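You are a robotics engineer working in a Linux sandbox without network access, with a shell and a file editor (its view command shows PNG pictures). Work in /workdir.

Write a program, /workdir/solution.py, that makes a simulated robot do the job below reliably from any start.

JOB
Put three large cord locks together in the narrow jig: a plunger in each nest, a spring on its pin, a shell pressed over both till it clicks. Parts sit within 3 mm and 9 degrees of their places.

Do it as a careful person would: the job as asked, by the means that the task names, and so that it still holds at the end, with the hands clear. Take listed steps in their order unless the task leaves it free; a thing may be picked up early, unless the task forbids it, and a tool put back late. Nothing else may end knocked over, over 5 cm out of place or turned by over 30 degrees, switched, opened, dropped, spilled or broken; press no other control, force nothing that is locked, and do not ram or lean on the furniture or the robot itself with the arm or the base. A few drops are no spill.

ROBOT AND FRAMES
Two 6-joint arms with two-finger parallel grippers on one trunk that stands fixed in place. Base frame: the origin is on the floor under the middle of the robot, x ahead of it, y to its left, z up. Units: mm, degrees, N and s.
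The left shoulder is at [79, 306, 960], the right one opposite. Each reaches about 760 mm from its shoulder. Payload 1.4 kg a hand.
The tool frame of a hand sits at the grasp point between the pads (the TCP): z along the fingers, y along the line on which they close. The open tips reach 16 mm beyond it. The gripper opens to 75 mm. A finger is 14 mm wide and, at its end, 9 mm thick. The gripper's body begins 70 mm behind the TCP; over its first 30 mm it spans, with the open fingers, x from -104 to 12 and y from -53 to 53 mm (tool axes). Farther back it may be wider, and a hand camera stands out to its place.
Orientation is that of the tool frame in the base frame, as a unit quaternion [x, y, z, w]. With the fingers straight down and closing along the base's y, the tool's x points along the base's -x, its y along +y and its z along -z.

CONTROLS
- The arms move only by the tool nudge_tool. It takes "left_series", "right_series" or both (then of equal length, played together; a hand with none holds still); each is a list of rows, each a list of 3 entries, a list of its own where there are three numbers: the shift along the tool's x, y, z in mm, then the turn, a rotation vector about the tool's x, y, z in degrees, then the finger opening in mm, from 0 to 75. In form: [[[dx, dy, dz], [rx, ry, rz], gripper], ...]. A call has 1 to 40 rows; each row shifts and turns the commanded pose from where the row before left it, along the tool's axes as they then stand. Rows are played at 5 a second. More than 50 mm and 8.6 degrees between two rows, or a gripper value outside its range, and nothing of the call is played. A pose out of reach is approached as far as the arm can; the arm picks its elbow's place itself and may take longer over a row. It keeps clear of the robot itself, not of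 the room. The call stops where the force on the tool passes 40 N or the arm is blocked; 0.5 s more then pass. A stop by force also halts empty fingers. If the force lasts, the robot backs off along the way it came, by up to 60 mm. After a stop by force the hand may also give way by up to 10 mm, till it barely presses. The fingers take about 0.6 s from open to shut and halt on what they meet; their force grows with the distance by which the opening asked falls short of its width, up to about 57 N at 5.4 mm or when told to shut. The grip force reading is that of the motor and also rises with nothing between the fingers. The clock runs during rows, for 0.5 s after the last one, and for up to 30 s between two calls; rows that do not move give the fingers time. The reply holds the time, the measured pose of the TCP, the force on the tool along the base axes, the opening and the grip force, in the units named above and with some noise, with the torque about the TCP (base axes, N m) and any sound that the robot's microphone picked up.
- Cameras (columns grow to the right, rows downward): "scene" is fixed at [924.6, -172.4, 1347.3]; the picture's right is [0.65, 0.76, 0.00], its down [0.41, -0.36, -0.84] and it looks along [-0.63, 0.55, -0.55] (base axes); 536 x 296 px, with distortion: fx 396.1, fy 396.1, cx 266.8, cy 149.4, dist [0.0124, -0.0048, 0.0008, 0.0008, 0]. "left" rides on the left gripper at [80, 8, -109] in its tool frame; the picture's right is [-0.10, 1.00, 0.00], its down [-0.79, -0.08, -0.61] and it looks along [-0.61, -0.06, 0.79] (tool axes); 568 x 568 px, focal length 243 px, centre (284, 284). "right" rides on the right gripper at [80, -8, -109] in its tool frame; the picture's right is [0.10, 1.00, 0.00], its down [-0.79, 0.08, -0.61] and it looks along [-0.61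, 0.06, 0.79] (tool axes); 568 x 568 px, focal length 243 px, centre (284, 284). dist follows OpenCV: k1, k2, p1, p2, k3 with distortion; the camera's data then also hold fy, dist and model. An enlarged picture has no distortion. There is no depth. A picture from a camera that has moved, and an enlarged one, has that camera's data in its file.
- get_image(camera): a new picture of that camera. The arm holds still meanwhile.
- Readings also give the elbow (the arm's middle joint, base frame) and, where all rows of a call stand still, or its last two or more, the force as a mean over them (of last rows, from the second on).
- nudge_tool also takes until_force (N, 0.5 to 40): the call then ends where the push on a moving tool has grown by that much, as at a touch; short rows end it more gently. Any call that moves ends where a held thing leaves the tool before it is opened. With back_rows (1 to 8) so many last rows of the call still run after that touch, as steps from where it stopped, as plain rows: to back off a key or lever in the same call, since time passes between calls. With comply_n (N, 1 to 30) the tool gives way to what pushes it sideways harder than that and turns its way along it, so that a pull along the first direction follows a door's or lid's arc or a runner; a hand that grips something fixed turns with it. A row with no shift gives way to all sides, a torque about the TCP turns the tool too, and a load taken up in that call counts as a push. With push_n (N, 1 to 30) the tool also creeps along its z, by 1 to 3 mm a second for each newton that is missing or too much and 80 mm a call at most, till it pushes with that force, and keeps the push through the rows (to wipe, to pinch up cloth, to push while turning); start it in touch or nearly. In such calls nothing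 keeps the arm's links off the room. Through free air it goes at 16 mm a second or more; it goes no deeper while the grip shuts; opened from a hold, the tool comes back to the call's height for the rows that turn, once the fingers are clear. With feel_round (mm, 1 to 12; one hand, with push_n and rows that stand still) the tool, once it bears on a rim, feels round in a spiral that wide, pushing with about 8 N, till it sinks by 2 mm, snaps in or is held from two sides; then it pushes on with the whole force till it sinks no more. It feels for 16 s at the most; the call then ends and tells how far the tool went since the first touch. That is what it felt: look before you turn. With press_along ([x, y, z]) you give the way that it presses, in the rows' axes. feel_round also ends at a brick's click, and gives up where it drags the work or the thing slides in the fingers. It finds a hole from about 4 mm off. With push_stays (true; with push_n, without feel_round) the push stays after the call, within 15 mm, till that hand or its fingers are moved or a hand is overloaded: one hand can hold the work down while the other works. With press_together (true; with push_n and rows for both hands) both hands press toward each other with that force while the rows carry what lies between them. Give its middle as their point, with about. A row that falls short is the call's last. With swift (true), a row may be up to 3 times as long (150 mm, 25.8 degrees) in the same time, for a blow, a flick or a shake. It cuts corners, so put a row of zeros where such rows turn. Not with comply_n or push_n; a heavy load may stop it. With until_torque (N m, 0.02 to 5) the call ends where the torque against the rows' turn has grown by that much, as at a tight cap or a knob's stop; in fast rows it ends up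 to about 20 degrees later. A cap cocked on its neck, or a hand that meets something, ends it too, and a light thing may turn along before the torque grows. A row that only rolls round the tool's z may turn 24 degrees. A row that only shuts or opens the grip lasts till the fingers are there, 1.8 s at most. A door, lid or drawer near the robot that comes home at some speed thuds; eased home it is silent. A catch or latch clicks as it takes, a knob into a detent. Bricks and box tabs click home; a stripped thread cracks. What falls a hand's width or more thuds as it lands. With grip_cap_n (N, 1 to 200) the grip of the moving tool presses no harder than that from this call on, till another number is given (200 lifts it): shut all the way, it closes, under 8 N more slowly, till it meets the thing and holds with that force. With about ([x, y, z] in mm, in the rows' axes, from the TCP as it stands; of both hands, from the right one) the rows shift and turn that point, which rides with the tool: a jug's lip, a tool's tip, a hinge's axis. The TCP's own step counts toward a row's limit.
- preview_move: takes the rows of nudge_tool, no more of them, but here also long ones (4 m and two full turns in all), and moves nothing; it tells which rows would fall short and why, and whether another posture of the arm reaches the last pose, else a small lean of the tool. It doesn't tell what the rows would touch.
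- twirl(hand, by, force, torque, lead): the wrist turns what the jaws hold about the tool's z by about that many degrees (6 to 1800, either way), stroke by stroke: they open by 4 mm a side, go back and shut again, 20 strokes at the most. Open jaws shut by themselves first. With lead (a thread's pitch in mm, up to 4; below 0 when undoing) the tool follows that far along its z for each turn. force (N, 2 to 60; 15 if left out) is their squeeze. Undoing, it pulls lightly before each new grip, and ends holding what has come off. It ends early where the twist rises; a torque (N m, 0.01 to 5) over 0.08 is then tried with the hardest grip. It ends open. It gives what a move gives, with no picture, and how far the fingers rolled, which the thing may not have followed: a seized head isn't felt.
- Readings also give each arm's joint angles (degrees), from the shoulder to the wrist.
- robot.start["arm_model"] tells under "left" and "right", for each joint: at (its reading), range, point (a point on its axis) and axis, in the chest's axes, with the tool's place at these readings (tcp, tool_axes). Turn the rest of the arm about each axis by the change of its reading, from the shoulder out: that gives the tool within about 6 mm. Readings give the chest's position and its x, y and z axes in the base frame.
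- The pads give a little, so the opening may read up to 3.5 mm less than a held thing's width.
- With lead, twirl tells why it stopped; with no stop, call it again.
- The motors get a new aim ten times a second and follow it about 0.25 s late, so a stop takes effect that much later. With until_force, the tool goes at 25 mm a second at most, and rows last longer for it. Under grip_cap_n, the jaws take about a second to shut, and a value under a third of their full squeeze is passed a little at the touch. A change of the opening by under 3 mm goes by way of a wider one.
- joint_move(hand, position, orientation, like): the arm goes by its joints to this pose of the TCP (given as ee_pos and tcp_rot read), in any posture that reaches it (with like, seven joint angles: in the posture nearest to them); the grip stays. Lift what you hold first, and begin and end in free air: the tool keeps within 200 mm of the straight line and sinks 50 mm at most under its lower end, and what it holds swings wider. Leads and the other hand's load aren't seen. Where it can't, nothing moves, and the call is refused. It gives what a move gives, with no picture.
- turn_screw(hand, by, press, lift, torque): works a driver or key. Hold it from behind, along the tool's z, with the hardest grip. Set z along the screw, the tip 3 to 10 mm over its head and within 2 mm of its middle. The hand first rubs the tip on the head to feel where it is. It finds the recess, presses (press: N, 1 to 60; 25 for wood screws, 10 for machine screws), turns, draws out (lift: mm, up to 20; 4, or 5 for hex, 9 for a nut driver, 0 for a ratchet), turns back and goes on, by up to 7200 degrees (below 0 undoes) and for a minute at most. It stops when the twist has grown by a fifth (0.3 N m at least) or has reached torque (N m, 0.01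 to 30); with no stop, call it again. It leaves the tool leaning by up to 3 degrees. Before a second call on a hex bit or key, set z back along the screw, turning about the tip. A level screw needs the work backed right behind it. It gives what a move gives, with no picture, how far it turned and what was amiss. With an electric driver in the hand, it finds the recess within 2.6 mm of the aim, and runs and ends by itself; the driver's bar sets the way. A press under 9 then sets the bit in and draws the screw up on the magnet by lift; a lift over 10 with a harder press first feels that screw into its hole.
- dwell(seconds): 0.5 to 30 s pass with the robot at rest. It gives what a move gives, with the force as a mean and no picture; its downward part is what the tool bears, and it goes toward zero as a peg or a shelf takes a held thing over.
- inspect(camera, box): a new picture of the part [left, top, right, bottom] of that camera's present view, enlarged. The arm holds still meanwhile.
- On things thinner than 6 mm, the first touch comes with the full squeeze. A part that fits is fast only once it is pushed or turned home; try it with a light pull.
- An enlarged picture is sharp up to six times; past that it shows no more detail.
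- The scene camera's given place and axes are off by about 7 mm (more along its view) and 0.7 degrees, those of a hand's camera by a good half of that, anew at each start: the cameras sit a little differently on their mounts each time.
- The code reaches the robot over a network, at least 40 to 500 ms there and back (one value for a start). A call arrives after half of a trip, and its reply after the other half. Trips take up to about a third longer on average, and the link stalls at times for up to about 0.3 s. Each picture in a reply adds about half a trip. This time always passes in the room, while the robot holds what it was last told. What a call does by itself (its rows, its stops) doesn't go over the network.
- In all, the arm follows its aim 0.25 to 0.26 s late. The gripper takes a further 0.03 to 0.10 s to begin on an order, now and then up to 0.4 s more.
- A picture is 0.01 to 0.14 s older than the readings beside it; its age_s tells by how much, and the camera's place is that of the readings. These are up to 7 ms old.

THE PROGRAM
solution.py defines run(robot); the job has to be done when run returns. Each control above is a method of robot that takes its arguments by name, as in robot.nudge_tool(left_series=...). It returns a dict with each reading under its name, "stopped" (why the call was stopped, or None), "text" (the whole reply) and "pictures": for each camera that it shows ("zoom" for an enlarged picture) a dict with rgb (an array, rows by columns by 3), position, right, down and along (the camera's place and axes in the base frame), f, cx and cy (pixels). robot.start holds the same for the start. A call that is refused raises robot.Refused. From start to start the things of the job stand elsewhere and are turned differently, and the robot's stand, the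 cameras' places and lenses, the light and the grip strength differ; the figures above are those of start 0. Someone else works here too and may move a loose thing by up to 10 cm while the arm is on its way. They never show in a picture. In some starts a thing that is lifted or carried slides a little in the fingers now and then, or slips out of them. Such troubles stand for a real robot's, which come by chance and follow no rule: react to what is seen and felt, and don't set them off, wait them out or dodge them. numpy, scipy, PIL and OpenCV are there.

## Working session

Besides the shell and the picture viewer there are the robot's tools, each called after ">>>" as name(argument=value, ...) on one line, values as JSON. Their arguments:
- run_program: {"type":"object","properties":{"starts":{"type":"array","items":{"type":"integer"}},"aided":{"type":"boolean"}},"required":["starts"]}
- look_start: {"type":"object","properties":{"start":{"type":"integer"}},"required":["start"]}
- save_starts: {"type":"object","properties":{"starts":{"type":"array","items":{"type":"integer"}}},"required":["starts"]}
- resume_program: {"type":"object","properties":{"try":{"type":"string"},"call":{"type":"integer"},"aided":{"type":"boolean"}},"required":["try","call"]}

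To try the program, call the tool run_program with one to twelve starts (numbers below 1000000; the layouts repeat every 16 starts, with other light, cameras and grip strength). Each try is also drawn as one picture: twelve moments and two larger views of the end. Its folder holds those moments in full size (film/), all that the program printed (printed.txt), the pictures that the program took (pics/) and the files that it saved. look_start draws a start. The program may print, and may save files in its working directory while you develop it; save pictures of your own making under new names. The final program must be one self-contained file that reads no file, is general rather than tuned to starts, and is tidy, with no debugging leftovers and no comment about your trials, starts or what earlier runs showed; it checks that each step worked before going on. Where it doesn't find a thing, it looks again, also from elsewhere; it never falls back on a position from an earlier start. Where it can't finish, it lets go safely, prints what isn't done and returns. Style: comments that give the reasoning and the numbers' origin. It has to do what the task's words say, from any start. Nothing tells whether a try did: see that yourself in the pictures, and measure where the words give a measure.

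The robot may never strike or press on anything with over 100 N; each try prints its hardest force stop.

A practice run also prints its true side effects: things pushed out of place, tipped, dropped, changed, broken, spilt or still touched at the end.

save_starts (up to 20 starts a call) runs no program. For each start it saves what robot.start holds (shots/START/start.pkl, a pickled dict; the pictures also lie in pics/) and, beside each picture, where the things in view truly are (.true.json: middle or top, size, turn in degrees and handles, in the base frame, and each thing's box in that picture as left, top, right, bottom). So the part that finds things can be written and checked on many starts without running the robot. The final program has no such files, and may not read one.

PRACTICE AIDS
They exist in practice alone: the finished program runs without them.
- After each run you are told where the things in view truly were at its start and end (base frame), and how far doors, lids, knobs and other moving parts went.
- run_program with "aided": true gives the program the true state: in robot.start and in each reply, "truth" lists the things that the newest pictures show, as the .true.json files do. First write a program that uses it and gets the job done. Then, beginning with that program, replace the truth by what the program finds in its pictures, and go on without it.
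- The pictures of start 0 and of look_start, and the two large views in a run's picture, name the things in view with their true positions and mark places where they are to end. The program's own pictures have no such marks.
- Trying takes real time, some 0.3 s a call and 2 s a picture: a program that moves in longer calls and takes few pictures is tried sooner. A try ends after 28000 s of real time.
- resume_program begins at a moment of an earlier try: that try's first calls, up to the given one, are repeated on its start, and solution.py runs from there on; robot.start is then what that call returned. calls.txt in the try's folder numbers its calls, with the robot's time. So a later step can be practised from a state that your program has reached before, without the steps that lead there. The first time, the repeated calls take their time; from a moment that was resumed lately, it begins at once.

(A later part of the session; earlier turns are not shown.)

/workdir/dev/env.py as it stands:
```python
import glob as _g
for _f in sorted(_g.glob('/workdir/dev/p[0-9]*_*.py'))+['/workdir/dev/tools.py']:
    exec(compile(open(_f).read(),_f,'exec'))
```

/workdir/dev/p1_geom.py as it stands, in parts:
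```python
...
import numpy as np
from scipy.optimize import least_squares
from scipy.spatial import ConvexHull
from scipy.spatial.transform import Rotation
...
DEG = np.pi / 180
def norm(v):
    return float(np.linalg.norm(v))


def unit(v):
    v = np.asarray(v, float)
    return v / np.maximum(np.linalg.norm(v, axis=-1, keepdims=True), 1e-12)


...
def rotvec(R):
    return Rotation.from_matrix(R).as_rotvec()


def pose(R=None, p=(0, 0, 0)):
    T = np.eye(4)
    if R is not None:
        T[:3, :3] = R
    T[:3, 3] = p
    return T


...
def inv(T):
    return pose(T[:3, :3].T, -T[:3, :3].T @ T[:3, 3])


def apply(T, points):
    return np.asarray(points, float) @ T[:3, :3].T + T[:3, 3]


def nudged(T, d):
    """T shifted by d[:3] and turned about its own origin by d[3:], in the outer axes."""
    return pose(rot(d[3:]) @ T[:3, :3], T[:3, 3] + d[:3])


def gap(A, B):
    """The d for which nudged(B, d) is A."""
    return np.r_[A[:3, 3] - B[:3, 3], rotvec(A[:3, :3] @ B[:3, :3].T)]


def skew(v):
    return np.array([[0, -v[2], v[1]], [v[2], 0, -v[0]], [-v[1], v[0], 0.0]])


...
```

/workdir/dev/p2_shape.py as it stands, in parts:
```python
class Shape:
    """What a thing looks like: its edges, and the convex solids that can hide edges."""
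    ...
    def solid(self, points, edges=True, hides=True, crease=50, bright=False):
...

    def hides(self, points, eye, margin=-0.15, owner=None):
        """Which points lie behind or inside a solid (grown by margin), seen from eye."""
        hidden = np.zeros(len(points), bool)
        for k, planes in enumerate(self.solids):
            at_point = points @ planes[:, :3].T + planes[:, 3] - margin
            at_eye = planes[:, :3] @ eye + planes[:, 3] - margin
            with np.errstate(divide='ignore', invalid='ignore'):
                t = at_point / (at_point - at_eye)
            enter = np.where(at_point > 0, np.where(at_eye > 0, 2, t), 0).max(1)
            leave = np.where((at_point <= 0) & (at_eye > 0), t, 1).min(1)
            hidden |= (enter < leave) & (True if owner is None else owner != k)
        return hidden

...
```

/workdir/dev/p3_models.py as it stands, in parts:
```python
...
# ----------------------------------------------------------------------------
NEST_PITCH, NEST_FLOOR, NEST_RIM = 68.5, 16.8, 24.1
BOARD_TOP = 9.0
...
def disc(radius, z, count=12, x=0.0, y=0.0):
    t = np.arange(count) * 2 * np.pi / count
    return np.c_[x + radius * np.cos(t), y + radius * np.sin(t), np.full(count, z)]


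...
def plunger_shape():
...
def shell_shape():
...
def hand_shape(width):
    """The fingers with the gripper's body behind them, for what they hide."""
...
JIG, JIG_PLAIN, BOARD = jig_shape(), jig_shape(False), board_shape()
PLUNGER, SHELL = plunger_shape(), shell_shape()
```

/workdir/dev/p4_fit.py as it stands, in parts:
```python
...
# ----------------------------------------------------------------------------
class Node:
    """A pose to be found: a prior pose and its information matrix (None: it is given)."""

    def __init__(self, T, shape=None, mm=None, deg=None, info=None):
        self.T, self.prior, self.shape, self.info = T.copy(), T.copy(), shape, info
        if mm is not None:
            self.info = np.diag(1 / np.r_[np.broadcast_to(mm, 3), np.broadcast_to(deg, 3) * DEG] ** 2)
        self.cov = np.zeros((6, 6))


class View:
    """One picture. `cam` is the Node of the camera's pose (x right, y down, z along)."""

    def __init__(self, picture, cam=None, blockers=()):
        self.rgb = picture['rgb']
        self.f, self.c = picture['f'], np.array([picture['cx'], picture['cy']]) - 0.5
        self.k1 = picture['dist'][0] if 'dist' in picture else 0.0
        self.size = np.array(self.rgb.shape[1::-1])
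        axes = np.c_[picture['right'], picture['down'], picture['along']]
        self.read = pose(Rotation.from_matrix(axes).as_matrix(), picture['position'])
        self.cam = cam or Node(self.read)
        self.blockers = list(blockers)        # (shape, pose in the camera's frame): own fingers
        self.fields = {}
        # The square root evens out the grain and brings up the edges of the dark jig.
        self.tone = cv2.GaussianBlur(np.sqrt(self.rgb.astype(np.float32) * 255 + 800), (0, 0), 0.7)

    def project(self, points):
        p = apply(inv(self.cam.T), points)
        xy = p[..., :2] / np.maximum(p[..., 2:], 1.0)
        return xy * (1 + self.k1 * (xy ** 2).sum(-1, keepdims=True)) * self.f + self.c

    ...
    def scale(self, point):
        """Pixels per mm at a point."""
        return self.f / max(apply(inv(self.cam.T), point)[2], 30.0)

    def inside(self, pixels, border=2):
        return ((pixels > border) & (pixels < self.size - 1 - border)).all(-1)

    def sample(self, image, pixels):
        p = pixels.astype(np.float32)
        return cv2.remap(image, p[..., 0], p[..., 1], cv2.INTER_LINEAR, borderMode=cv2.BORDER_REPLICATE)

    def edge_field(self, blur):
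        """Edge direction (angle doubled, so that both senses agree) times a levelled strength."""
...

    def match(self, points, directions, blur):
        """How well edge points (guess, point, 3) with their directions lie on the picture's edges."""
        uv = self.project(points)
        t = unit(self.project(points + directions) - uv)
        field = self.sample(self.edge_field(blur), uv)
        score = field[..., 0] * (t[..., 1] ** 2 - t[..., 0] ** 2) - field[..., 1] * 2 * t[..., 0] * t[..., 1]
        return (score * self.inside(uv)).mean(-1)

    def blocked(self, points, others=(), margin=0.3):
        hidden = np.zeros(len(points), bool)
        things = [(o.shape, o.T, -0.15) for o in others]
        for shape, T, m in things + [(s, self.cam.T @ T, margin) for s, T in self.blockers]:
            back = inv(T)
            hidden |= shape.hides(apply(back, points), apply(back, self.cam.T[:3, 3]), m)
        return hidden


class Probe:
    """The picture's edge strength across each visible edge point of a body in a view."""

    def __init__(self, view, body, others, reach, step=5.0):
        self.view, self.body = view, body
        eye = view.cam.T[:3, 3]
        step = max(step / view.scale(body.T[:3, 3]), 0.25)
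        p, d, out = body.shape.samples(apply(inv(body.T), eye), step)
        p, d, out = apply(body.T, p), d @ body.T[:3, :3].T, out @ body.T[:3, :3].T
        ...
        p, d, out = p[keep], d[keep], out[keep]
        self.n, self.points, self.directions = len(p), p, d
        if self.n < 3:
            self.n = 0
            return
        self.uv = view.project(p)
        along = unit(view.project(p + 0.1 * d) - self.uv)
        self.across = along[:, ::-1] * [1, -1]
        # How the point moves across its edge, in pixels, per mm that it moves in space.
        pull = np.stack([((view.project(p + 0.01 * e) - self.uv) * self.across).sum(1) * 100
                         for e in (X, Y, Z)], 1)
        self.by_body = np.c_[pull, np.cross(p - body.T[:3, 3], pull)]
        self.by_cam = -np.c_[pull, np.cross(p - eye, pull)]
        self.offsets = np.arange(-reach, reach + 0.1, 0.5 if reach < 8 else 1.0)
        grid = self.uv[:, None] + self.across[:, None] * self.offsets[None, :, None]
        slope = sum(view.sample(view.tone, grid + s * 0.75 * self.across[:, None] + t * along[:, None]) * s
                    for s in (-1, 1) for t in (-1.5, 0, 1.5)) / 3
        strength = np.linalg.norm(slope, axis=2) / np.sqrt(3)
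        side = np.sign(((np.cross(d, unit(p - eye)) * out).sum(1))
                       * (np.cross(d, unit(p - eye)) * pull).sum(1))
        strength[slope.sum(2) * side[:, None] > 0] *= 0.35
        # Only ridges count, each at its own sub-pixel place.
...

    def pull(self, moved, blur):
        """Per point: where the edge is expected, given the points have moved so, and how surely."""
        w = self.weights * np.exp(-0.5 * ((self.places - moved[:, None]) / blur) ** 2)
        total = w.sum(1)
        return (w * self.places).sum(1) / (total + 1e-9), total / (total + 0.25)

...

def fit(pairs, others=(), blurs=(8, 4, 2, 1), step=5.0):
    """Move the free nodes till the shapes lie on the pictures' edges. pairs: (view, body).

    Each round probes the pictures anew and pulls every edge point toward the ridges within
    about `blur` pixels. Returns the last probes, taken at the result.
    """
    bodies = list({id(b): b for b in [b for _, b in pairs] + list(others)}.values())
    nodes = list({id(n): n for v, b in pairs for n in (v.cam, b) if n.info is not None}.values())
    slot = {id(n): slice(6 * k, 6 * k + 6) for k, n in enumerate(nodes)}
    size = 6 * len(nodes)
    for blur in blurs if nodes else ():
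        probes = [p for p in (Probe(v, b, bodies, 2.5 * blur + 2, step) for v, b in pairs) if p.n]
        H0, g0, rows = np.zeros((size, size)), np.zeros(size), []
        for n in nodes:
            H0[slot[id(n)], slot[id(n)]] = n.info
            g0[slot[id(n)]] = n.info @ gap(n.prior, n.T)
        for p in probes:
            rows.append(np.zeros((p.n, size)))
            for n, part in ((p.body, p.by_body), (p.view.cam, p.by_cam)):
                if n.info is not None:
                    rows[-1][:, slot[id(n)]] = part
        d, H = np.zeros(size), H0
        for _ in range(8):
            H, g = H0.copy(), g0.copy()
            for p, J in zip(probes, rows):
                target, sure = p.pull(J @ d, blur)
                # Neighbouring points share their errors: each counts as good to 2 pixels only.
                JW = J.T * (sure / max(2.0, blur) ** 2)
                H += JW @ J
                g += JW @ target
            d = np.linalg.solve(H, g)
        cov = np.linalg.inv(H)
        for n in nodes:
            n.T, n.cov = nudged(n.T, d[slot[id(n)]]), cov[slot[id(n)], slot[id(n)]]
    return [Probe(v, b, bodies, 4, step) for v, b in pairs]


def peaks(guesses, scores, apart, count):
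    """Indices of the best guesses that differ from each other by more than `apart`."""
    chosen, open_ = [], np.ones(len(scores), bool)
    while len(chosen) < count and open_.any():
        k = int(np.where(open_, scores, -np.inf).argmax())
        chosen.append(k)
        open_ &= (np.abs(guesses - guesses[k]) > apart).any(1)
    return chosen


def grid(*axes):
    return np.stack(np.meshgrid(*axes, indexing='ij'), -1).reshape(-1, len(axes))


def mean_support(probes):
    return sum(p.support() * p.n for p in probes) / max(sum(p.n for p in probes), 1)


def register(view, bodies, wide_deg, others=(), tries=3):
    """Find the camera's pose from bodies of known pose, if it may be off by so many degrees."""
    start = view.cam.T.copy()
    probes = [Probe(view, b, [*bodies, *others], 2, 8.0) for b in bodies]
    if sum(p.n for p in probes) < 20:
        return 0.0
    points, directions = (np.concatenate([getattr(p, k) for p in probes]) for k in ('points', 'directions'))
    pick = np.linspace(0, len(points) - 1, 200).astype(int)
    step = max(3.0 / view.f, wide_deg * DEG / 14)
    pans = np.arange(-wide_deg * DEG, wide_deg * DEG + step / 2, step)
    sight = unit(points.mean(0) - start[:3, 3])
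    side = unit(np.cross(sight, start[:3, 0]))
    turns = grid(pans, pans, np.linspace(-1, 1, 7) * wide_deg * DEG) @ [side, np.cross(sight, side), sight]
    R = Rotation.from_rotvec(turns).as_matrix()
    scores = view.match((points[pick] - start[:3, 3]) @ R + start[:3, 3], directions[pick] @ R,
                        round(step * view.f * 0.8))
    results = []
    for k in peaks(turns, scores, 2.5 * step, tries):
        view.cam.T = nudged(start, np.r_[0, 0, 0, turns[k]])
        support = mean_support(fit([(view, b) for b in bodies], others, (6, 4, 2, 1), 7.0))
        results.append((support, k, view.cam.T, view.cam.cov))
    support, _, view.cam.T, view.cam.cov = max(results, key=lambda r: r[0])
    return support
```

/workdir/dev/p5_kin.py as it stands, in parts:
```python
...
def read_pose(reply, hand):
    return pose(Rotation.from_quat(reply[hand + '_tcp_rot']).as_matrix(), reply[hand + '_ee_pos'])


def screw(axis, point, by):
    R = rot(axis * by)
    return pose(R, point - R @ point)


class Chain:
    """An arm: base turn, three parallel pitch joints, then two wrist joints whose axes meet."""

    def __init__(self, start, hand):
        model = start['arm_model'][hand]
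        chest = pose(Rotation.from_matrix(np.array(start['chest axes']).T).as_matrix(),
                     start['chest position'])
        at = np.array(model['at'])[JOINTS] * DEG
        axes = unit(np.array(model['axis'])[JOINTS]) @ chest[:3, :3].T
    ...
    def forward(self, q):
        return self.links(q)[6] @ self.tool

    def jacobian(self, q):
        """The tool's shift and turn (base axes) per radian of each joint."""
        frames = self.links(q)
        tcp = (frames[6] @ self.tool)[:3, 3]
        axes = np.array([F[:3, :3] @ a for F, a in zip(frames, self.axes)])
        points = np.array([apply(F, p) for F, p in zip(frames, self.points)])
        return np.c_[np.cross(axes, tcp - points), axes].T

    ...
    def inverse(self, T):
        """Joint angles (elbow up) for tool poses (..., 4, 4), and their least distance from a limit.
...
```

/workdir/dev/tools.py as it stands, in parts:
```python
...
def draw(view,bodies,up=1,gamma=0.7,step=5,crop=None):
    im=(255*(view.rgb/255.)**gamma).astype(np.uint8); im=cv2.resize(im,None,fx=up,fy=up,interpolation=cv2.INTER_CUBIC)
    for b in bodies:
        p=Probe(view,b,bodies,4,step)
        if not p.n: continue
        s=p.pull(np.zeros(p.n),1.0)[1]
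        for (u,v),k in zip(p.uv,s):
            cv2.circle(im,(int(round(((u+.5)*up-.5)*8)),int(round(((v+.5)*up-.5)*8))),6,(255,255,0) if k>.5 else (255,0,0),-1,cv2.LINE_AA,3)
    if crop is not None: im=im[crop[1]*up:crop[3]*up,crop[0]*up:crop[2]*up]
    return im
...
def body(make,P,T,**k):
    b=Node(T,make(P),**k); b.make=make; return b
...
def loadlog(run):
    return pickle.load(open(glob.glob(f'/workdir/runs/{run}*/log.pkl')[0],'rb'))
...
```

```bash
cd /workdir/dev; cat > t12.py <<'EOF'
from env import *
st,log=loadlog('005'); out=pickle.load(open('c5.pkl','rb'))
from scipy.optimize import minimize
data={}
for h in out:
    ch=Chain(st,h); D=[]; s=0; last=None
    for tag,read,true,r,cov in out[h]:
        C=inv(read_pose(st,h))@View(st['pictures'][h]).read
        Tr=read@inv(C); Tt=true@inv(C); q=ch.inverse(Tr)[0]
        if last is not None: s+=norm(Tr[:3,3]-last)
        last=Tr[:3,3]
        A=np.eye(6); A[:3,3:]=-skew(Tt[:3,3]-true[:3,3])
        D.append((tag,q,Tr,s,gap(Tt,Tr),A@cov@A.T,ch.jacobian(q)))
    data[h]=D
def kern(D,p):
    n=len(D); F=[]
    for tag,q,T,s,e,R,J in D:
        Jr=J.copy(); Jr[:3]=0
        fr=np.zeros((6,6)); fr[:3,:3]=np.eye(3)*10; fr[:3,3:]=-skew(T[:3,3]-[500,0,750])*.7*DEG; fr[3:,3:]=np.eye(3)*.7*DEG
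        to=np.zeros((6,6)); to[:3,:3]=T[:3,:3]*p['tp']; to[3:,3:]=T[:3,:3]*p['tr']*DEG
        F.append(np.c_[Jr*p['jr']*DEG,J*p['jb']*DEG,fr,to])
    F=np.concatenate(F); K=F@F.T
    Q=np.array([d[1] for d in D]); S=np.array([d[3] for d in D]); Js=np.concatenate([d[6] for d in D])
    ks=np.exp(-.5*(((Q[:,None]-Q[None])*[1,1,1,p['ww'],p['ww'],p['ww']])**2).sum(2)/(p['L']*DEG)**2)
    kr=np.exp(-abs(S[:,None]-S[None])/p['Ls'])
    K+=np.kron(ks,np.diag([p['sp']**2]*3+[(p['sr']*DEG)**2]*3))+np.kron(kr,np.diag([p['bp']**2]*3+[(p['br']*DEG)**2]*3))
    K+=np.kron(kr,np.ones((6,6)))*(Js@Js.T)*(p['bj']*DEG)**2
    for i,d in enumerate(D): K[6*i:6*i+6,6*i:6*i+6]+=d[5]*p['m']+np.diag([.1**2]*3+[(.02*DEG)**2]*3)
    return K
p0=dict(tp=3,tr=.5,jr=2.5,jb=.4,ww=.5,L=35,Ls=40,sp=2.5,sr=.4,bp=.7,br=.1,bj=.1,m=1)
def nll(x):
    p=dict(zip(p0,np.exp(x))); t=0
    for D in data.values():
        K=kern(D,p); e=np.concatenate([d[4] for d in D]); t+=.5*e@np.linalg.solve(K,e)+.5*np.linalg.slogdet(K)[1]
    return t+.5*((x-np.log(list(p0.values())))**2).sum()
r=minimize(nll,np.log(list(p0.values())),method='L-BFGS-B',options=dict(maxiter=25)); p=dict(zip(p0,np.exp(r.x).round(2))); print({k:float(v) for k,v in p.items()})
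for h,D in data.items():
    K=kern(D,p); e=np.concatenate([d[4] for d in D])
    for i in range(1,len(D)):
        if D[i][0]!='kin': continue
        a=slice(0,6*i); b=slice(6*i,6*i+6); W=np.linalg.solve(K[a,a],K[a,b]); m=W.T@e[a]; sd=np.sqrt(np.diag(K[b,b]-K[b,a]@W)); u=[1,1,1]+[1/DEG]*3
        print(h[0],(D[i][1]/DEG).round(),'e',(e[b]*u).round(1),'innov',((e[b]-m)*u).round(1),'sd',(sd*u).round(1))
EOF
python t12.py
```

```text
{'tp': 1.73, 'tr': 0.16, 'jr': 0.54, 'jb': 0.88, 'ww': 0.09, 'L': 31.09, 'Ls': 13.92, 'sp': 2.87, 'sr': 0.06, 'bp': 0.39, 'br': 0.03, 'bj': 0.13, 'm': 0.07}
r [ 14.  38.  88.  38.  74. -87.] e [-2.8 -5.8 -2.3 -2.4  2.8  1.3] innov [-3.6 -0.5 -0.5 -0.2  0.4  0. ] sd [5.3 4.8 4.  0.4 0.5 0.3]
r [14. 39. 85. 39. 62. 41.] e [-1.5 -3.3 -0.2 -1.8  2.2  1.5] innov [-0.9  1.7  2.2  0.4 -0.3  0.3] sd [2.3 2.3 2.3 0.3 0.4 0.2]
r [ 42.  45.  68.  50. 103. 113.] e [ 0.3 -6.9 -7.1 -3.5  2.1  1.8] innov [-1.1  1.  -1.8 -0.1  0.3  0.3] sd [1.7 1.8 2.3 0.3 0.3 0.2]
r [  9.  48.  71.  56.  64. -24.] e [-1.7 -5.8  2.5 -1.2  2.4  1.3] innov [ 0.6 -1.5  1.1  0.4 -0.2 -0.3] sd [2.1 2.1 2.3 0.2 0.3 0.2]
r [21. 41. 80. 42. 64. 43.] e [-0.6 -7.  -1.8 -2.2  2.3  1.3] innov [ 0.1 -1.6 -0.5 -0.1  0.2 -0.1] sd [1.4 1.3 1.5 0.2 0.3 0.2]
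r [28. 33. 93. 36. 84. 72.] e [-1.4 -6.7 -3.5 -2.7  2.4  1.6] innov [-0.8 -0.  -0.9  0.   0.1  0.1] sd [1.7 1.8 1.9 0.2 0.2 0.2]
r [ 41.  50.  65.  61. 124.  -7.] e [ 1.5 -8.   1.4 -3.5  2.8  1. ] innov [ 0.1  0.3  1.8  0.3 -0.1 -0.3] sd [1.8 2.1 2.3 0.3 0.3 0.2]
r [ 12.  54.  55.  56.  74. -98.] e [-1.5 -5.3 -1.7 -2.2  2.6  1.3] innov [ 0.7  0.5  0.5 -0.2  0.  -0.2] sd [1.9 2.3 2.5 0.2 0.3 0.2]
r [ 41.  33.  93.  39. 109. -11.] e [ -1.3 -10.2  -1.4  -3.6   2.6   1.5] innov [-1.5 -1.3 -0.3  0.1 -0.   0.1] sd [1.7 1.9 1.9 0.2 0.2 0.2]
r [12. 58. 56. 60. 62. 19.] e [-0.3 -5.5  2.3 -1.5  2.3  1.4] innov [ 1.4 -0.6  1.7  0.  -0.1  0. ] sd [1.5 1.7 1.8 0.2 0.3 0.2]
r [ 31.  75.  21.  75.  95. -50.] e [-13.  -16.4  -9.8  -3.7   4.1   1.4] innov [-13.5  -9.9  -9.   -0.7   1.3  -0.1] sd [3.2 3.2 3.3 0.2 0.2 0.2]
r [ 30.  74.  25.  74.  95. -51.] e [ -3.1 -11.1   1.6  -2.4   1.9   1.4] innov [ 7.3  3.6  7.1  0.9 -1.6  0. ] sd [1.  1.3 1.4 0.2 0.2 0.2]
r [25. 66. 36. 80. 89. 17.] e [-2.  -5.5  1.6 -2.2  2.5  1.7] innov [ 1.5  3.5  0.5  0.  -0.3  0.3] sd [1.4 1.6 1.7 0.2 0.2 0.2]
l [35. 46. 69. 54. 88.  3.] e [-1.4 -1.2 -3.8 -0.7 -1.1  1.1] innov [ 0.6  1.  -0.4  0.   0.3  0.1] sd [3.7 3.5 3.  0.3 0.4 0.3]
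l [43. 45. 66. 56. 92. 51.] e [-1.4 -1.4 -2.1 -0.8 -0.8  1.3] innov [0.  0.6 1.3 0.1 0.4 0.2] sd [1.7 1.7 1.9 0.2 0.2 0.2]
l [44. 41. 82. 31. 94. 65.] e [-1.5 -0.7 -2.3 -1.  -0.9  1.3] innov [-1.4  1.2 -1.3 -0.1  0.1  0.1] sd [2.1 2.1 2.4 0.3 0.2 0.3]
l [ 43.  64.  32.  78. 111. -30.] e [-1.  -2.2 -3.5 -1.4 -1.4  1.1] innov [ 2.4 -0.8  0.8 -0.5 -0.3  0. ] sd [2.9 3.1 2.8 0.3 0.3 0.2]
l [ 31.  42.  73.  57.  79. -12.] e [-0.5  0.  -4.4 -0.4 -1.1  1.1] innov [ 0.5  1.2 -1.2  0.1  0.  -0.1] sd [1.5 1.5 1.6 0.2 0.3 0.2]
l [29. 49. 63. 50. 77. 23.] e [-1.3 -1.  -1.9 -0.6 -0.9  1. ] innov [-0.2 -0.9  2.2 -0.   0.2 -0.2] sd [1.4 1.5 1.7 0.2 0.3 0.2]
l [ 53.  51.  59.  52.  99. 100.] e [-2.  -3.9 -2.6 -1.1 -1.1  1.2] innov [ 0.1 -0.9 -1.6  0.1 -0.2  0.1] sd [1.8 1.6 2.1 0.2 0.2 0.2]
l [40. 68. 26. 74. 92.  7.] e [-1.  -2.  -3.  -0.9 -1.2  1.1] innov [ 0.1 -0.6  1.4  0.  -0.1 -0.1] sd [1.6 1.7 1.9 0.2 0.2 0.2]
l [39. 76. 16. 74. 96. 52.] e [ 0.9 -3.1 -2.4 -1.1 -1.1  1. ] innov [ 1.6 -2.   0.6 -0.2  0.2 -0.2] sd [1.8 2.  2.1 0.2 0.2 0.2]
l [31. 64. 45. 55. 78. 79.] e [-1.7 -1.5 -3.9 -0.5 -1.1  1.1] innov [-0.3 -0.3 -1.5  0.2 -0.   0. ] sd [1.5 1.6 1.8 0.2 0.2 0.2]
l [ 43.  33. 100.  19. 102. -33.] e [-0.8  0.8 -1.3 -1.3 -0.8  1.2] innov [ 1.5  1.   2.1 -0.2  0.2  0.1] sd [2.2 2.3 2.4 0.2 0.2 0.2]
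l [ 40.  61.  44.  63. 105.  -8.] e [-1.  -2.5 -3.1 -1.2 -1.3  1. ] innov [ 1.  -0.5  0.8 -0.2 -0.1 -0.1] sd [1.3 1.5 1.6 0.2 0.2 0.2]
l [ 42.  52.  66.  43. 103. 107.] e [-0.6  0.  -2.9 -1.1 -1.4  1.1] innov [ 0.9  2.3 -1.2 -0.1 -0.2 -0. ] sd [1.4 1.5 1.8 0.2 0.2 0.2]
```

```bash
cd /workdir/dev; sed -i 's/    data\[h\]=D/    data[h]=[d for d in D if abs(d[4][0])<10]/' t12.py; python t12.py | cut -c1-170 | head -12
```

```text
{'tp': 1.36, 'tr': 0.11, 'jr': 0.32, 'jb': 0.98, 'ww': 0.72, 'L': 25.55, 'Ls': 9.4, 'sp': 0.7, 'sr': 0.2, 'bp': 0.43, 'br': 0.02, 'bj': 0.06, 'm': 0.05}
r [ 14.  38.  88.  38.  74. -87.] e [-2.8 -5.8 -2.3 -2.4  2.8  1.3] innov [-3.5 -0.7 -0.7 -0.2  0.4  0.1] sd [3.8 3.3 2.6 0.4 0.5 0.3]
r [14. 39. 85. 39. 62. 41.] e [-1.5 -3.3 -0.2 -1.8  2.2  1.5] innov [-0.9  1.2  2.2  0.4 -0.2  0.3] sd [1.6 1.6 1.6 0.3 0.3 0.3]
r [ 42.  45.  68.  50. 103. 113.] e [ 0.3 -6.9 -7.1 -3.5  2.1  1.8] innov [-1.1  1.6 -1.5 -0.1  0.3  0.3] sd [1.1 1.1 1.4 0.2 0.2 0.2]
r [  9.  48.  71.  56.  64. -24.] e [-1.7 -5.8  2.5 -1.2  2.4  1.3] innov [ 1.  -1.7  0.3  0.4 -0.1 -0.3] sd [1.2 1.2 1.3 0.3 0.3 0.2]
r [21. 41. 80. 42. 64. 43.] e [-0.6 -7.  -1.8 -2.2  2.3  1.3] innov [ 0.6 -1.8 -0.5 -0.1  0.2 -0.2] sd [0.9 0.9 0.9 0.1 0.2 0.1]
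r [28. 33. 93. 36. 84. 72.] e [-1.4 -6.7 -3.5 -2.7  2.4  1.6] innov [-0.   0.7 -0.7  0.   0.1  0.1] sd [1.  1.  1.1 0.2 0.2 0.2]
r [ 41.  50.  65.  61. 124.  -7.] e [ 1.5 -8.   1.4 -3.5  2.8  1. ] innov [ 0.3  0.3  0.6  0.1 -0.2 -0.3] sd [1.3 1.5 1.6 0.3 0.3 0.2]
r [ 12.  54.  55.  56.  74. -98.] e [-1.5 -5.3 -1.7 -2.2  2.6  1.3] innov [-0.6 -0.4  0.4 -0.2 -0.  -0.1] sd [1.2 1.2 1.4 0.2 0.2 0.2]
r [ 41.  33.  93.  39. 109. -11.] e [ -1.3 -10.2  -1.4  -3.6   2.6   1.5] innov [-1.4 -0.6 -1.  -0.1  0.1  0.2] sd [1.  1.2 1.2 0.2 0.2 0.2]
r [12. 58. 56. 60. 62. 19.] e [-0.3 -5.5  2.3 -1.5  2.3  1.4] innov [ 0.8 -0.4  1.2 -0.  -0.1  0.1] sd [1.  1.  1.1 0.2 0.2 0.2]
r [ 30.  74.  25.  74.  95. -51.] e [ -3.1 -11.1   1.6  -2.4   1.9   1.4] innov [-3.5 -2.9  2.1  0.5 -0.9  0. ] sd [1.3 1.2 1.2 0.2 0.2 0.2]
```

```bash
cd /workdir/dev; mkdir -p old; cp p*_*.py tools.py old/; python - <<'EOF'
s=open('p4_fit.py').read()
a=s.index('class Node:'); b=s.index('class View:')
s=s[:a]+'''def spread(mm, deg):
    """Covariance of a pose from its standard deviations."""
    return np.diag(np.r_[np.broadcast_to(mm, 3), np.broadcast_to(deg, 3) * DEG] ** 2)


class Node:
    """A pose, in its parent's frame if it has one, and its covariance (None: it is given)."""

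    def __init__(self, T, shape=None, cov=None, parent=None):
        self.shape, self.parent = shape, parent
        self.reset(T, cov)

    def reset(self, T, cov):
        self.local, self.prior, self.cov, self.prior_cov = T, T, cov, cov

    def loosen(self, mm, deg):
        """Take the last fit as the prior of the next, allowing for so much change."""
        self.reset(self.local, self.cov + spread(mm, deg))

    @property
    def T(self):
        return self.local if self.parent is None else self.parent.T @ self.local

    def lineage(self):
        return [self] + ([] if self.parent is None else self.parent.lineage())

    def levers(self, points, pull):
        """For each free node that carries this one: how its six freedoms act on `pull` at the points."""
        for n in self.lineage():
            if n.cov is not None:
                R = np.eye(3) if n.parent is None else n.parent.T[:3, :3]
                yield n, np.c_[pull @ R, np.cross(points - n.T[:3, 3], pull) @ R]


'''+s[b:]
s=s.replace('''        self.blockers = list(blockers)        # (shape, pose in the camera's frame): own fingers
''','''        self.blockers = list(blockers)        # nodes that may stand in the way, as the hands do
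''')
a=s.index('    def blocked('); b=s.index('class Probe:')
s=s[:a]+'''    def blocked(self, points, others=()):
        hidden = np.zeros(len(points), bool)
        for things, margin in ((others, -0.15), (self.blockers, 0.4)):
            for thing in things:
                back = inv(thing.T)
                hidden |= thing.shape.hides(apply(back, points), apply(back, self.cam.T[:3, 3]), margin)
        return hidden

    def lever(self, points, across):
        """How far points move along `across` in the picture, per mm that they move in space."""
        uv = self.project(points)
        return np.stack([((self.project(points + 0.01 * e) - uv) * across).sum(1) * 100 for e in (X, Y, Z)], 1)


'''+s[b:]
a=s.index("        # How the point moves across its edge"); b=s.index("        self.offsets = np.arange(-reach")
s=s[:a]+"        self.lever = pull = view.lever(p, self.across)\n"+s[b:]
a=s.index('def fit('); b=s.index('def peaks(')
s=s[:a]+'''def fit(pairs, others=(), blurs=(8, 4, 2, 1), step=5.0):
    """Move the free nodes till the shapes lie on the pictures' edges. pairs: (view, body).

    Each round probes the pictures anew and pulls every edge point toward the ridges within
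    about `blur` pixels. Returns the last probes, taken at the result.
    """
    bodies = list(dict.fromkeys([b for _, b in pairs] + list(others)))
    nodes = list(dict.fromkeys(n for v, b in pairs for n in v.cam.lineage() + b.lineage() if n.cov is not None))
    slot = {n: slice(6 * k, 6 * k + 6) for k, n in enumerate(nodes)}
    size = 6 * len(nodes)
    for blur in blurs if nodes else ():
        probes = [p for p in (b.shape.probe(v, b, bodies, 2.5 * blur + 2, step) for v, b in pairs) if p.n]
        H0, g0, rows = np.zeros((size, size)), np.zeros(size), []
        for n in nodes:
            H0[slot[n], slot[n]] = np.linalg.inv(n.prior_cov)
            g0[slot[n]] = H0[slot[n], slot[n]] @ gap(n.prior, n.local)
        for p in probes:
            rows.append(np.zeros((p.n, size)))
            for n, part in (*p.body.levers(p.points, p.lever), *p.view.cam.levers(p.points, -p.lever)):
                rows[-1][:, slot[n]] += part
        d, H = np.zeros(size), H0
        for _ in range(8):
            H, g = H0.copy(), g0.copy()
            for p, J in zip(probes, rows):
                target, sure = p.pull(J @ d, blur)
                # Neighbouring points share their errors: each counts as good to 2 pixels only.
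                JW = J.T * (sure / max(2.0, blur) ** 2)
                H += JW @ J
                g += JW @ target
            d = np.linalg.solve(H, g)
        cov = np.linalg.inv(H)
        for n in nodes:
            n.local, n.cov = nudged(n.local, d[slot[n]]), cov[slot[n], slot[n]]
    return [b.shape.probe(v, b, bodies, 4, step) for v, b in pairs]


'''+s[b:]
a=s.index('def register(')
s=s[:a]+'''def draws(cov, count, sigmas=2.5):
    """Pose changes spread evenly over what a covariance allows; the first is no change."""
    rng = np.random.default_rng(0)
    d = rng.uniform(-sigmas, sigmas, (count, 6)) @ np.linalg.cholesky(cov).T
    d[0] = 0
    return d


def register(view, mover, bodies, wide_deg, others=(), tries=3):
    """Fit `mover`, which carries the camera, to bodies of known pose if it may be off by so many degrees."""
    start, eye = mover.local, view.cam.T[:3, 3]
    probes = [Probe(view, b, [*bodies, *others], 2, 8.0) for b in bodies]
    if sum(p.n for p in probes) < 20:
        return 0.0
    points, directions = (np.concatenate([getattr(p, k) for p in probes]) for k in ('points', 'directions'))
    pick = np.linspace(0, len(points) - 1, 200).astype(int)
    step = max(3.0 / view.f, wide_deg * DEG / 14)
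    pans = np.arange(-wide_deg * DEG, wide_deg * DEG + step / 2, step)
    sight = unit(points.mean(0) - eye)
    side = unit(np.cross(sight, view.cam.T[:3, 0]))
    turns = grid(pans, pans, np.linspace(-1, 1, 7) * wide_deg * DEG) @ [side, np.cross(sight, side), sight]
    R = Rotation.from_rotvec(turns).as_matrix()
    scores = view.match((points[pick] - eye) @ R + eye, directions[pick] @ R, round(step * view.f * 0.8))
    results = []
    for k in peaks(turns, scores, 2.5 * step, tries):
        mover.local = screw(turns[k], eye, 1.0) @ start
        support = mean_support(fit([(view, b) for b in bodies], others, (6, 4, 2, 1), 7.0))
        results.append((support, mover.local, mover.cov))
    support, mover.local, mover.cov = max(results, key=lambda r: r[0])
    return support


'''
open('p4_fit.py','w').write(s)
s=open('p2_shape.py').read()
s=s.replace('''    def hides(self''','''    def probe(self, *args):
        return Probe(*args)

    def hides(self''')
open('p2_shape.py','w').write(s)
s=open('p5_kin.py').read()
a=s.index('def screw'); b=s.index('class Chain')
f=s[a:b]; open('p5_kin.py','w').write(s[:a]+s[b:])
s=open('p1_geom.py').read()
s=s.replace('def skew(v):',f+'def skew(v):'); open('p1_geom.py','w').write(s)
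EOF
cat t5.py t6.py | head -120
```

```text
from env import *
import time
ims=[];out={}
for s in range(16):
    t0=time.time()
    st=pickle.load(open(f'../shots/{s}/start.pkl','rb')); v=View(st['pictures']['scene']); g,br,gr=colours(v.rgb); res=[]
    for shape,m,z,half in((BOARD,br,9,(110,64)),(JIG_PLAIN,gr,10,(110,32))):
        R=[]
        for T in slab_guesses(v,m,g,740+z,half,5):
            for flip in((0,np.pi) if shape is BOARD else (0,)):
                b=on_table(shift(0,0,740)@T@pose(rot(Z*flip)),shape); R.append((slide_fit(v,b,14,6),b))
        R.sort(key=lambda r:-r[0]); b=R[0][1]; res.append(b)
        print(s,b.T[:2,3].round(),round(heading(b.T[:3,0])/DEG),[round(r[0],2) for r in R][:4],end=' | ')
    print((inv(res[0].T)@res[1].T)[:2,3].round(),round(time.time()-t0,1))
    out[s]=[b.T for b in res]; c=v.project(res[0].T[:3,3]).astype(int)
    ims.append(draw(v,res,2,crop=(max(c[0]-100,0),max(c[1]-90,0),c[0]+110,c[1]+60),step=3))
pickle.dump(out,open('jigs.pkl','wb')); sheet(ims,4)
from env import *
from x_bot_down import down
J={0:(462,466,0),1:(586,145,-45),2:(551,180,-45),3:(551,39,-45),4:(621,39,-45),5:(657,74,-45),6:(586,3,-45),7:(566,-62,-90),8:(551,110,-45),9:(621,180,-45),11:(462,416,0),12:(616,88,-90)}
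st=pickle.load(open('../shots/0/start.pkl','rb')); ch={h:Chain(st,h) for h in('left','right')}
def rng(v):
    return '-' if not len(v) else f'{v.min()}..{v.max()}'
th=np.arange(-70,71,2)
for s,(x,y,yaw) in J.items():
    for k in(-1,0,1):
        p=np.array([x,y,740+38.])+k*68.5*np.array([np.cos(yaw*DEG),np.sin(yaw*DEG),0]); line=f'{s:2d} {k:2d} '
        for h in ch:
            line+=f' |{h[0]} {norm(p[:2]-ch[h].points[0,:2]):.0f}'
            for name,a in(('F-',180),('F+',0),('Enear',-90),('Efar',90)):
                T=np.array([pose(down(yaw+a,t),p)@shift(0,0,-12) for t in th]); q,m=ch[h].inverse(T)
                ok=(m>3*DEG)&(q[:,2]>32*DEG)
                if ok.any(): line+=f' {name} {rng(th[ok])}'
        print(line)
```

```bash
cd /workdir/dev; git mv 2>/dev/null; mv p6_find.py p8_find.py; python - <<'EOF'
s=open('p4_fit.py').read()
s=s.replace('''    def pull(self, moved, blur):''','''    def seek(self, span):
        """Pull toward the shift of the whole outline, up to span mm, that suits the picture best."""
        reach = min(span * self.view.scale(self.body.T[:3, 3]), 90)
        step = max(1.5, reach / 22)
        shifts = grid(*[np.arange(-reach, reach + 0.1, step)] * 2)
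        pick = np.linspace(0, self.n - 1, min(self.n, 160)).astype(int)
        scores = self.view.agreement(self.uv[pick] + shifts[:, None], self.across[pick], round(step * 0.8))
        # Along a straight edge all shifts score alike: a slight bias keeps the least of them.
        best = shifts[(scores - 0.04 * (shifts ** 2).sum(1) / reach ** 2).argmax()]
        self.pull = lambda moved, blur: (self.across @ best, np.ones(self.n))

    def pull(self, moved, blur):''')
a=s.index('    def match(self'); b=s.index('    def blocked(')
s=s[:a]+'''    def agreement(self, pixels, across, blur):
        """How well rows of pixels lie on edges of the picture that have the normals `across`."""
        field = self.sample(self.edge_field(blur), pixels)
        score = (field[..., 0] * (across[..., 0] ** 2 - across[..., 1] ** 2)
                 + field[..., 1] * 2 * across[..., 0] * across[..., 1])
        return (score * self.inside(pixels)).mean(-1)

    def match(self, points, directions, blur):
        """The same for edge points in space (guess, point, 3) with their directions."""
        uv = self.project(points)
        return self.agreement(uv, unit(self.project(points + directions) - uv)[..., ::-1] * [1, -1], blur)

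'''+s[b:]
s=s.replace('''def fit(pairs, others=(), blurs=(8, 4, 2, 1), step=5.0):''','''def fit(pairs, others=(), blurs=(4, 2, 1), step=5.0, seek=0.0):''')
s=s.replace('''    about `blur` pixels. Returns the last probes, taken at the result.''','''    about `blur` pixels. With `seek`, a first round looks for each outline up to so many mm off.
    Returns the last probes, taken at the result.''')
s=s.replace('''    for blur in blurs if nodes else ():
        probes = [p for p in (b.shape.probe(v, b, bodies, 2.5 * blur + 2, step) for v, b in pairs) if p.n]
''','''    for turn, blur in enumerate(([2] if seek else []) + list(blurs) if nodes else ()):
        probes = [p for p in (b.shape.probe(v, b, bodies, 2.5 * blur + 2, step) for v, b in pairs) if p.n]
        for p in probes if seek and not turn else ():
            p.seek(seek)
''')
a=s.index('def draws('); b=s.index('def register(')
s=s[:a]+s[b:]
open('p4_fit.py','w').write(s)
EOF
cat > p6_arm.py <<'EOF'
# ----------------------------------------------------------------------------
# Cameras and arms.
# ----------------------------------------------------------------------------
# How far an aim must lead its joint to get it moving, from the lag after plain moves.
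FRICTION = np.array([0.08, 0.35, 0.3, 0.45, 0.4, 0.5]) * DEG
# N mm per radian that a joint's motor gives for lagging behind its aim, from presses on the jig.
STIFFNESS = np.array([200, 200, 200, 50, 50, 50]) * 1e3


class Camera:
    def __init__(self, robot, name, node):
        self.robot, self.name, self.node = robot, name, node
        self.whole = View(robot.start['pictures'][name], node)
        self.blockers = []

    def look(self, point=None, radius=0.0):
        """A new picture, enlarged till it just holds a ball round the point."""
        size = self.whole.size
        zoom = 0 if point is None else min(size.min() / (2 * radius * self.whole.scale(point)), 6)
        if zoom < 1.15:
            return View(self.robot.get_image(camera=self.name)['pictures'][self.name], self.node, self.blockers)
        half = size / zoom / 2
        middle = np.clip(self.whole.project(point), half, size - half)
        frame = [int(v) for v in np.r_[middle - half, middle + half].round()]
        return View(self.robot.inspect(camera=self.name, box=frame)['pictures']['zoom'], self.node, self.blockers)


class ReadingError:
    """Learns how the tool's true pose differs from its reading: a Gaussian process.

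    The sizes come from comparing readings with pictures of the jig: most of the error is a
    constant offset of each joint, a little changes with posture, and about a millimetre is
    backlash, which holds only till the arm has moved on by a centimetre or so.
    """

    def __init__(self, chain):
        self.chain, self.places, self.infos, self.pulls = chain, [], [], []
        self.solver = None

    def place(self, q, travel):
        T, J = self.chain.forward(q), self.chain.jacobian(q)
        turn_only, frame, tool = J.copy(), np.eye(6), np.kron(np.eye(2), T[:3, :3])
        turn_only[:3], frame[:3, 3:] = 0, -skew(T[:3, 3] - [500, 0, TABLE])
        steady = np.c_[J * 1.6 * DEG, turn_only * 0.5 * DEG, frame @ spread(10, 0.7) ** 0.5,
                       tool @ spread(1.5, 0.15) ** 0.5]
        return q, travel, steady, np.c_[J * 0.07 * DEG, spread(0.5, 0.03) ** 0.5]

    @staticmethod
    def kernel(a, b):
        (qa, sa, fa, ga), (qb, sb, fb, gb) = ([np.array(v) for v in zip(*p)] for p in (a, b))
        alike = np.exp(-0.5 * ((qa[:, None] - qb[None]) ** 2).sum(2) / (32 * DEG) ** 2)
        recent = np.exp(-np.abs(sa[:, None] - sb[None]) / 12)
        return (np.vstack(fa) @ np.vstack(fb).T + np.kron(alike, spread(0.9, 0.2))
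                + np.kron(recent, np.ones((6, 6))) * (np.vstack(ga) @ np.vstack(gb).T))

    def add(self, q, travel, info, pull):
        if self.places and travel - self.places[-1][1] < 0.5:
            self.infos[-1], self.pulls[-1] = self.infos[-1] + info, self.pulls[-1] + pull
        else:
            # The first fixes are wide pictures of the jig and stay; of the rest the oldest go.
            for series, item in ((self.places, self.place(q, travel)), (self.infos, info), (self.pulls, pull)):
                series[:] = series[:8] + series[8:][-50:] + [item]
        self.solver = None

    def predict(self, q, travel):
        here = [self.place(q, travel)]
        prior = self.kernel(here, here)
        if not self.places:
            return np.zeros(6), prior
        if self.solver is None:
            info = block_diag(*self.infos)
            self.solver = np.linalg.solve(np.eye(len(info)) + info @ self.kernel(self.places, self.places),
                                          np.c_[np.concatenate(self.pulls), info])
        k = self.kernel(here, self.places)
        cov = prior - k @ self.solver[:, 1:] @ k.T
        return k @ self.solver[:, 0], (cov + cov.T) / 2 + spread(0.1, 0.02)


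class Arm:
    """One arm. `tool` is the node of its true pose; the camera and the fingers hang on it."""

    def __init__(self, robot, hand):
        self.robot, self.hand, self.chain = robot, hand, Chain(robot.start, hand)
        self.error = ReadingError(self.chain)
        self.read = self.aim = read_pose(robot.start, hand)
        self.travel, self.sag = 0.0, np.zeros(6)
        self.width = self.opening = min(robot.start[hand + '_width'], 75)
        self.given_mount = inv(self.read) @ View(robot.start['pictures'][hand]).read
        self.tool = Node(self.read)
        self.body = Node(np.eye(4), hand_shape(self.width), parent=self.tool)
        self.camera = Camera(robot, hand, Node(self.given_mount, parent=self.tool))
        self.held = None
        self.sync(self.read)

    def sync(self, read):
        """Take a new reading, after learning from any fit of the tool since the last one."""
        tool = self.tool
        if tool.cov is not tool.prior_cov:
            after, before = np.linalg.inv(tool.cov), np.linalg.inv(tool.prior_cov)
            self.error.add(self.q, self.travel, after - before,
                           after @ gap(tool.local, self.read) - before @ gap(tool.prior, self.read))
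        moved = gap(read, self.read)
        self.travel += max(norm(moved[:3]) + 60 * norm(moved[3:]) - 0.4, 0)
        self.read, self.q = read, self.chain.inverse(read)[0]
        self.offset, cov = self.error.predict(self.q, self.travel)
        tool.reset(nudged(read, self.offset), cov)

    def look(self, point=None, radius=0.0):
        view = self.camera.look(point, radius)
        self.sync(view.read @ inv(self.given_mount))
        return view

    def joints(self, goal):
        """The joint readings at which the tool truly has this pose."""
        q = self.chain.inverse(nudged(goal, -self.offset))[0]
        far = norm(gap(goal, self.tool.T)[:3])
        return self.chain.inverse(nudged(goal, -self.error.predict(q, self.travel + far)[0]))[0]

    def play(self, aims, **options):
        """Send the aims as rows. Returns why the arm was stopped, or None."""
        self.heard = ''
        for first in range(0, len(aims), 40):
            rows = []
            for aim in aims[first:first + 40]:
                step, self.aim = inv(self.aim) @ aim, aim
                rows.append([step[:3, 3].tolist(), (rotvec(step[:3, :3]) / DEG).tolist(), self.opening])
            reply = self.robot.nudge_tool(**{self.hand + '_series': rows}, **options)
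            self.reply, self.heard = reply, self.heard + reply['text']
            self.width = reply[self.hand + '_width']
            self.body.shape = hand_shape(self.width)
            self.sync(read_pose(reply, self.hand))
            if reply['stopped']:
                self.aim = self.read
                return reply['stopped']
        return None

    def follow(self, path, force=None, rest=1, **options):
        """Go through joint readings, one a row, each aim leading by the joint's friction.

        With `force`, the aims lead further, by what makes the tool push with that force.
        """
        lead = np.clip(self.chain.inverse(self.aim)[0] - self.q - self.sag, -FRICTION, FRICTION)
        aims, first, last = [self.aim], self.q, self.q
        for k, q in enumerate(path):
            lead = np.where(np.abs(q - last) > 1e-5, np.sign(q - last) * FRICTION, lead)
            push = 0 if force is None else self.chain.jacobian(q)[:3].T @ force[k] / STIFFNESS
            aim, last = self.chain.forward(q + self.sag + lead + push), q
            step = gap(aim, aims[-1])
            pieces = int(max(norm(step[:3]) / 48, norm(step[3:]) / (8.4 * DEG))) + 1
            aims += [nudged(aims[-1], step * (i + 1) / pieces) for i in range(pieces)]
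        stopped = self.play(aims[1:] + aims[-1:] * rest, **options)
        if not stopped and force is None:
            # What is left of the lag after a real move is sag, which changes slowly with posture.
            left = np.clip(last - self.q, -0.6 * DEG, 0.6 * DEG)
            self.sag += 0.6 * left * (np.abs(last - first) > 0.6 * DEG)
        return stopped

    def line(self, start, goal, pace):
        """Joint readings along a straight line between true poses, `pace` mm a row."""
        a, b = self.chain.forward(start), self.chain.forward(self.joints(goal))
        step = gap(b, a)
        count = int(max(norm(step[:3]) / pace, norm(step[3:]) / (6 * DEG))) + 1
        return list(self.chain.inverse(np.array([nudged(a, step * (k + 1) / count) for k in range(count)]))[0])

    def go(self, goal, pace=8.0, **options):
        return self.follow(self.line(self.q, goal, pace), **options)

    def trim(self, goal, pace=3.0):
        """A fine move. Wrist joints that would have to turn less than their slack stay as they are."""
        J, want = self.chain.jacobian(self.q), self.joints(goal) - self.q
        still = (np.abs(want) < 0.35 * DEG) & (np.arange(6) >= 3)
        want[:3] += np.linalg.solve(J[:3, :3], J[:3] @ (want * still))
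        want[still] = 0
        count = int(norm(J[:3] @ want) / pace) + 1
        return self.follow([self.q + want * (k + 1) / count for k in range(count)])

    def grip(self, opening, rows=2):
        self.opening = float(opening)
        return self.play([self.aim] * rows)


EOF
python - <<'EOF'
s=open('p1_geom.py').read()
s=s.replace('from scipy.optimize import least_squares\n','from scipy.linalg import block_diag\n')
open('p1_geom.py','w').write(s)
s=open('p3_models.py').read()
s=s.replace('NEST_PITCH, NEST_FLOOR','TABLE = 740.0\nNEST_PITCH, NEST_FLOOR',1)
s=s.replace('PLUNGER, SHELL = plunger_shape(), shell_shape()','PLUNGER, SHELL = plunger_shape(), shell_shape()\nSPRING = Shape().solid(np.r_[disc(2.6, -8.4, 24), disc(2.6, 8.4, 24)])')
open('p3_models.py','w').write(s)
s=open('tools.py').read()
s=s.replace("p=Probe(view,b,bodies,4,step)","p=b.shape.probe(view,b,bodies,4,step)")
open('tools.py','w').write(s)
EOF
cat > x_rec.py <<'EOF'


# ---- development only: record and replay -----------------------------------
import pickle as _pk, os as _os, time as _time, traceback as _tb
class Rec:
    """Records all calls. With `old`, the first `upto` replies come from that log."""
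    def __init__(s, robot, old=None, upto=None):
        s.r = robot; s.n = 0; s.old = []; s.live = robot is not None
        if old:
            f = open(old, 'rb'); s.start = _pk.load(f)
            try:
                while upto is None or len(s.old) < upto: s.old.append(_pk.load(f))
            except EOFError: pass
        else: s.start = robot.start
        s.Refused = robot.Refused if robot is not None else type('Refused', (Exception,), {})
        if s.live: s.f = open('rec.pkl', 'wb'); _pk.dump(dict(s.start), s.f)
        s.t = 0
    def __getattr__(s, name):
        def call(**k):
            if s.n < len(s.old):
                nm, ko, r = s.old[s.n]
                if nm != name or k.get('camera') != ko.get('camera') or set(k) != set(ko): raise SystemExit(f'replay diverged at {s.n + 1}: {name} {list(k)} {k.get("camera")} vs {nm} {list(ko)} {ko.get("camera")}')
                k = ko
            elif not s.live: raise SystemExit('end of log')
            else: r = dict(getattr(s.r, name)(**k))
            s.n += 1; s.t = r.get('time', s.t); s.last = (name, k, r)
            if s.live: _pk.dump((name, k, r), s.f); s.f.flush()
            return r
        return call
def showgap(A, B):
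    d = gap(A, B); return f'{d[:3].round(1)} {(d[3:] / DEG).round(1)}'
def draw(view, bodies, up=1, gamma=0.7, step=5, crop=None):
    im = (255 * (view.rgb / 255.) ** gamma).astype(np.uint8); im = cv2.resize(im, None, fx=up, fy=up, interpolation=cv2.INTER_CUBIC)
    for b in bodies:
        p = b.shape.probe(view, b, bodies, 4, step)
        if not p.n: continue
        s = p.pull(np.zeros(p.n), 1.0)[1]
        for (u, v), k in zip(getattr(p, 'marks', p.uv), np.resize(s, len(getattr(p, 'marks', p.uv)))):
            cv2.circle(im, (int(round(((u + .5) * up - .5) * 8)), int(round(((v + .5) * up - .5) * 8))), 6, (255, 255, 0) if k > .5 else (255, 0, 0), -1, cv2.LINE_AA, 3)
    if crop is not None: im = im[crop[1] * up:crop[3] * up, crop[0] * up:crop[2] * up]
    return im
np.set_printoptions(precision=2, suppress=True, linewidth=170)
EOF
cat x_bot_down.py; sed -n 1,200p p4_fit.py | grep -n "step" | head
```

```text
from env import *
def down(yaw,tilt=0,side=0):
    c,s=np.cos(yaw*DEG),np.sin(yaw*DEG)
    x=np.array([c,s,0]); z=np.array([0,0,-1.]); y=np.cross(z,x)
    return np.c_[x,y,z]@rot([0,tilt*DEG,0])@rot([side*DEG,0,0])
117:    def __init__(self, view, body, others, reach, step=5.0):
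120:        step = max(step / view.scale(body.T[:3, 3]), 0.25)
121:        p, d, out = body.shape.samples(apply(inv(body.T), eye), step)
154:        step = max(1.5, reach / 22)
155:        shifts = grid(*[np.arange(-reach, reach + 0.1, step)] * 2)
157:        scores = self.view.agreement(self.uv[pick] + shifts[:, None], self.across[pick], round(step * 0.8))
173:def fit(pairs, others=(), blurs=(4, 2, 1), step=5.0, seek=0.0):
185:        probes = [p for p in (b.shape.probe(v, b, bodies, 2.5 * blur + 2, step) for v, b in pairs) if p.n]
```

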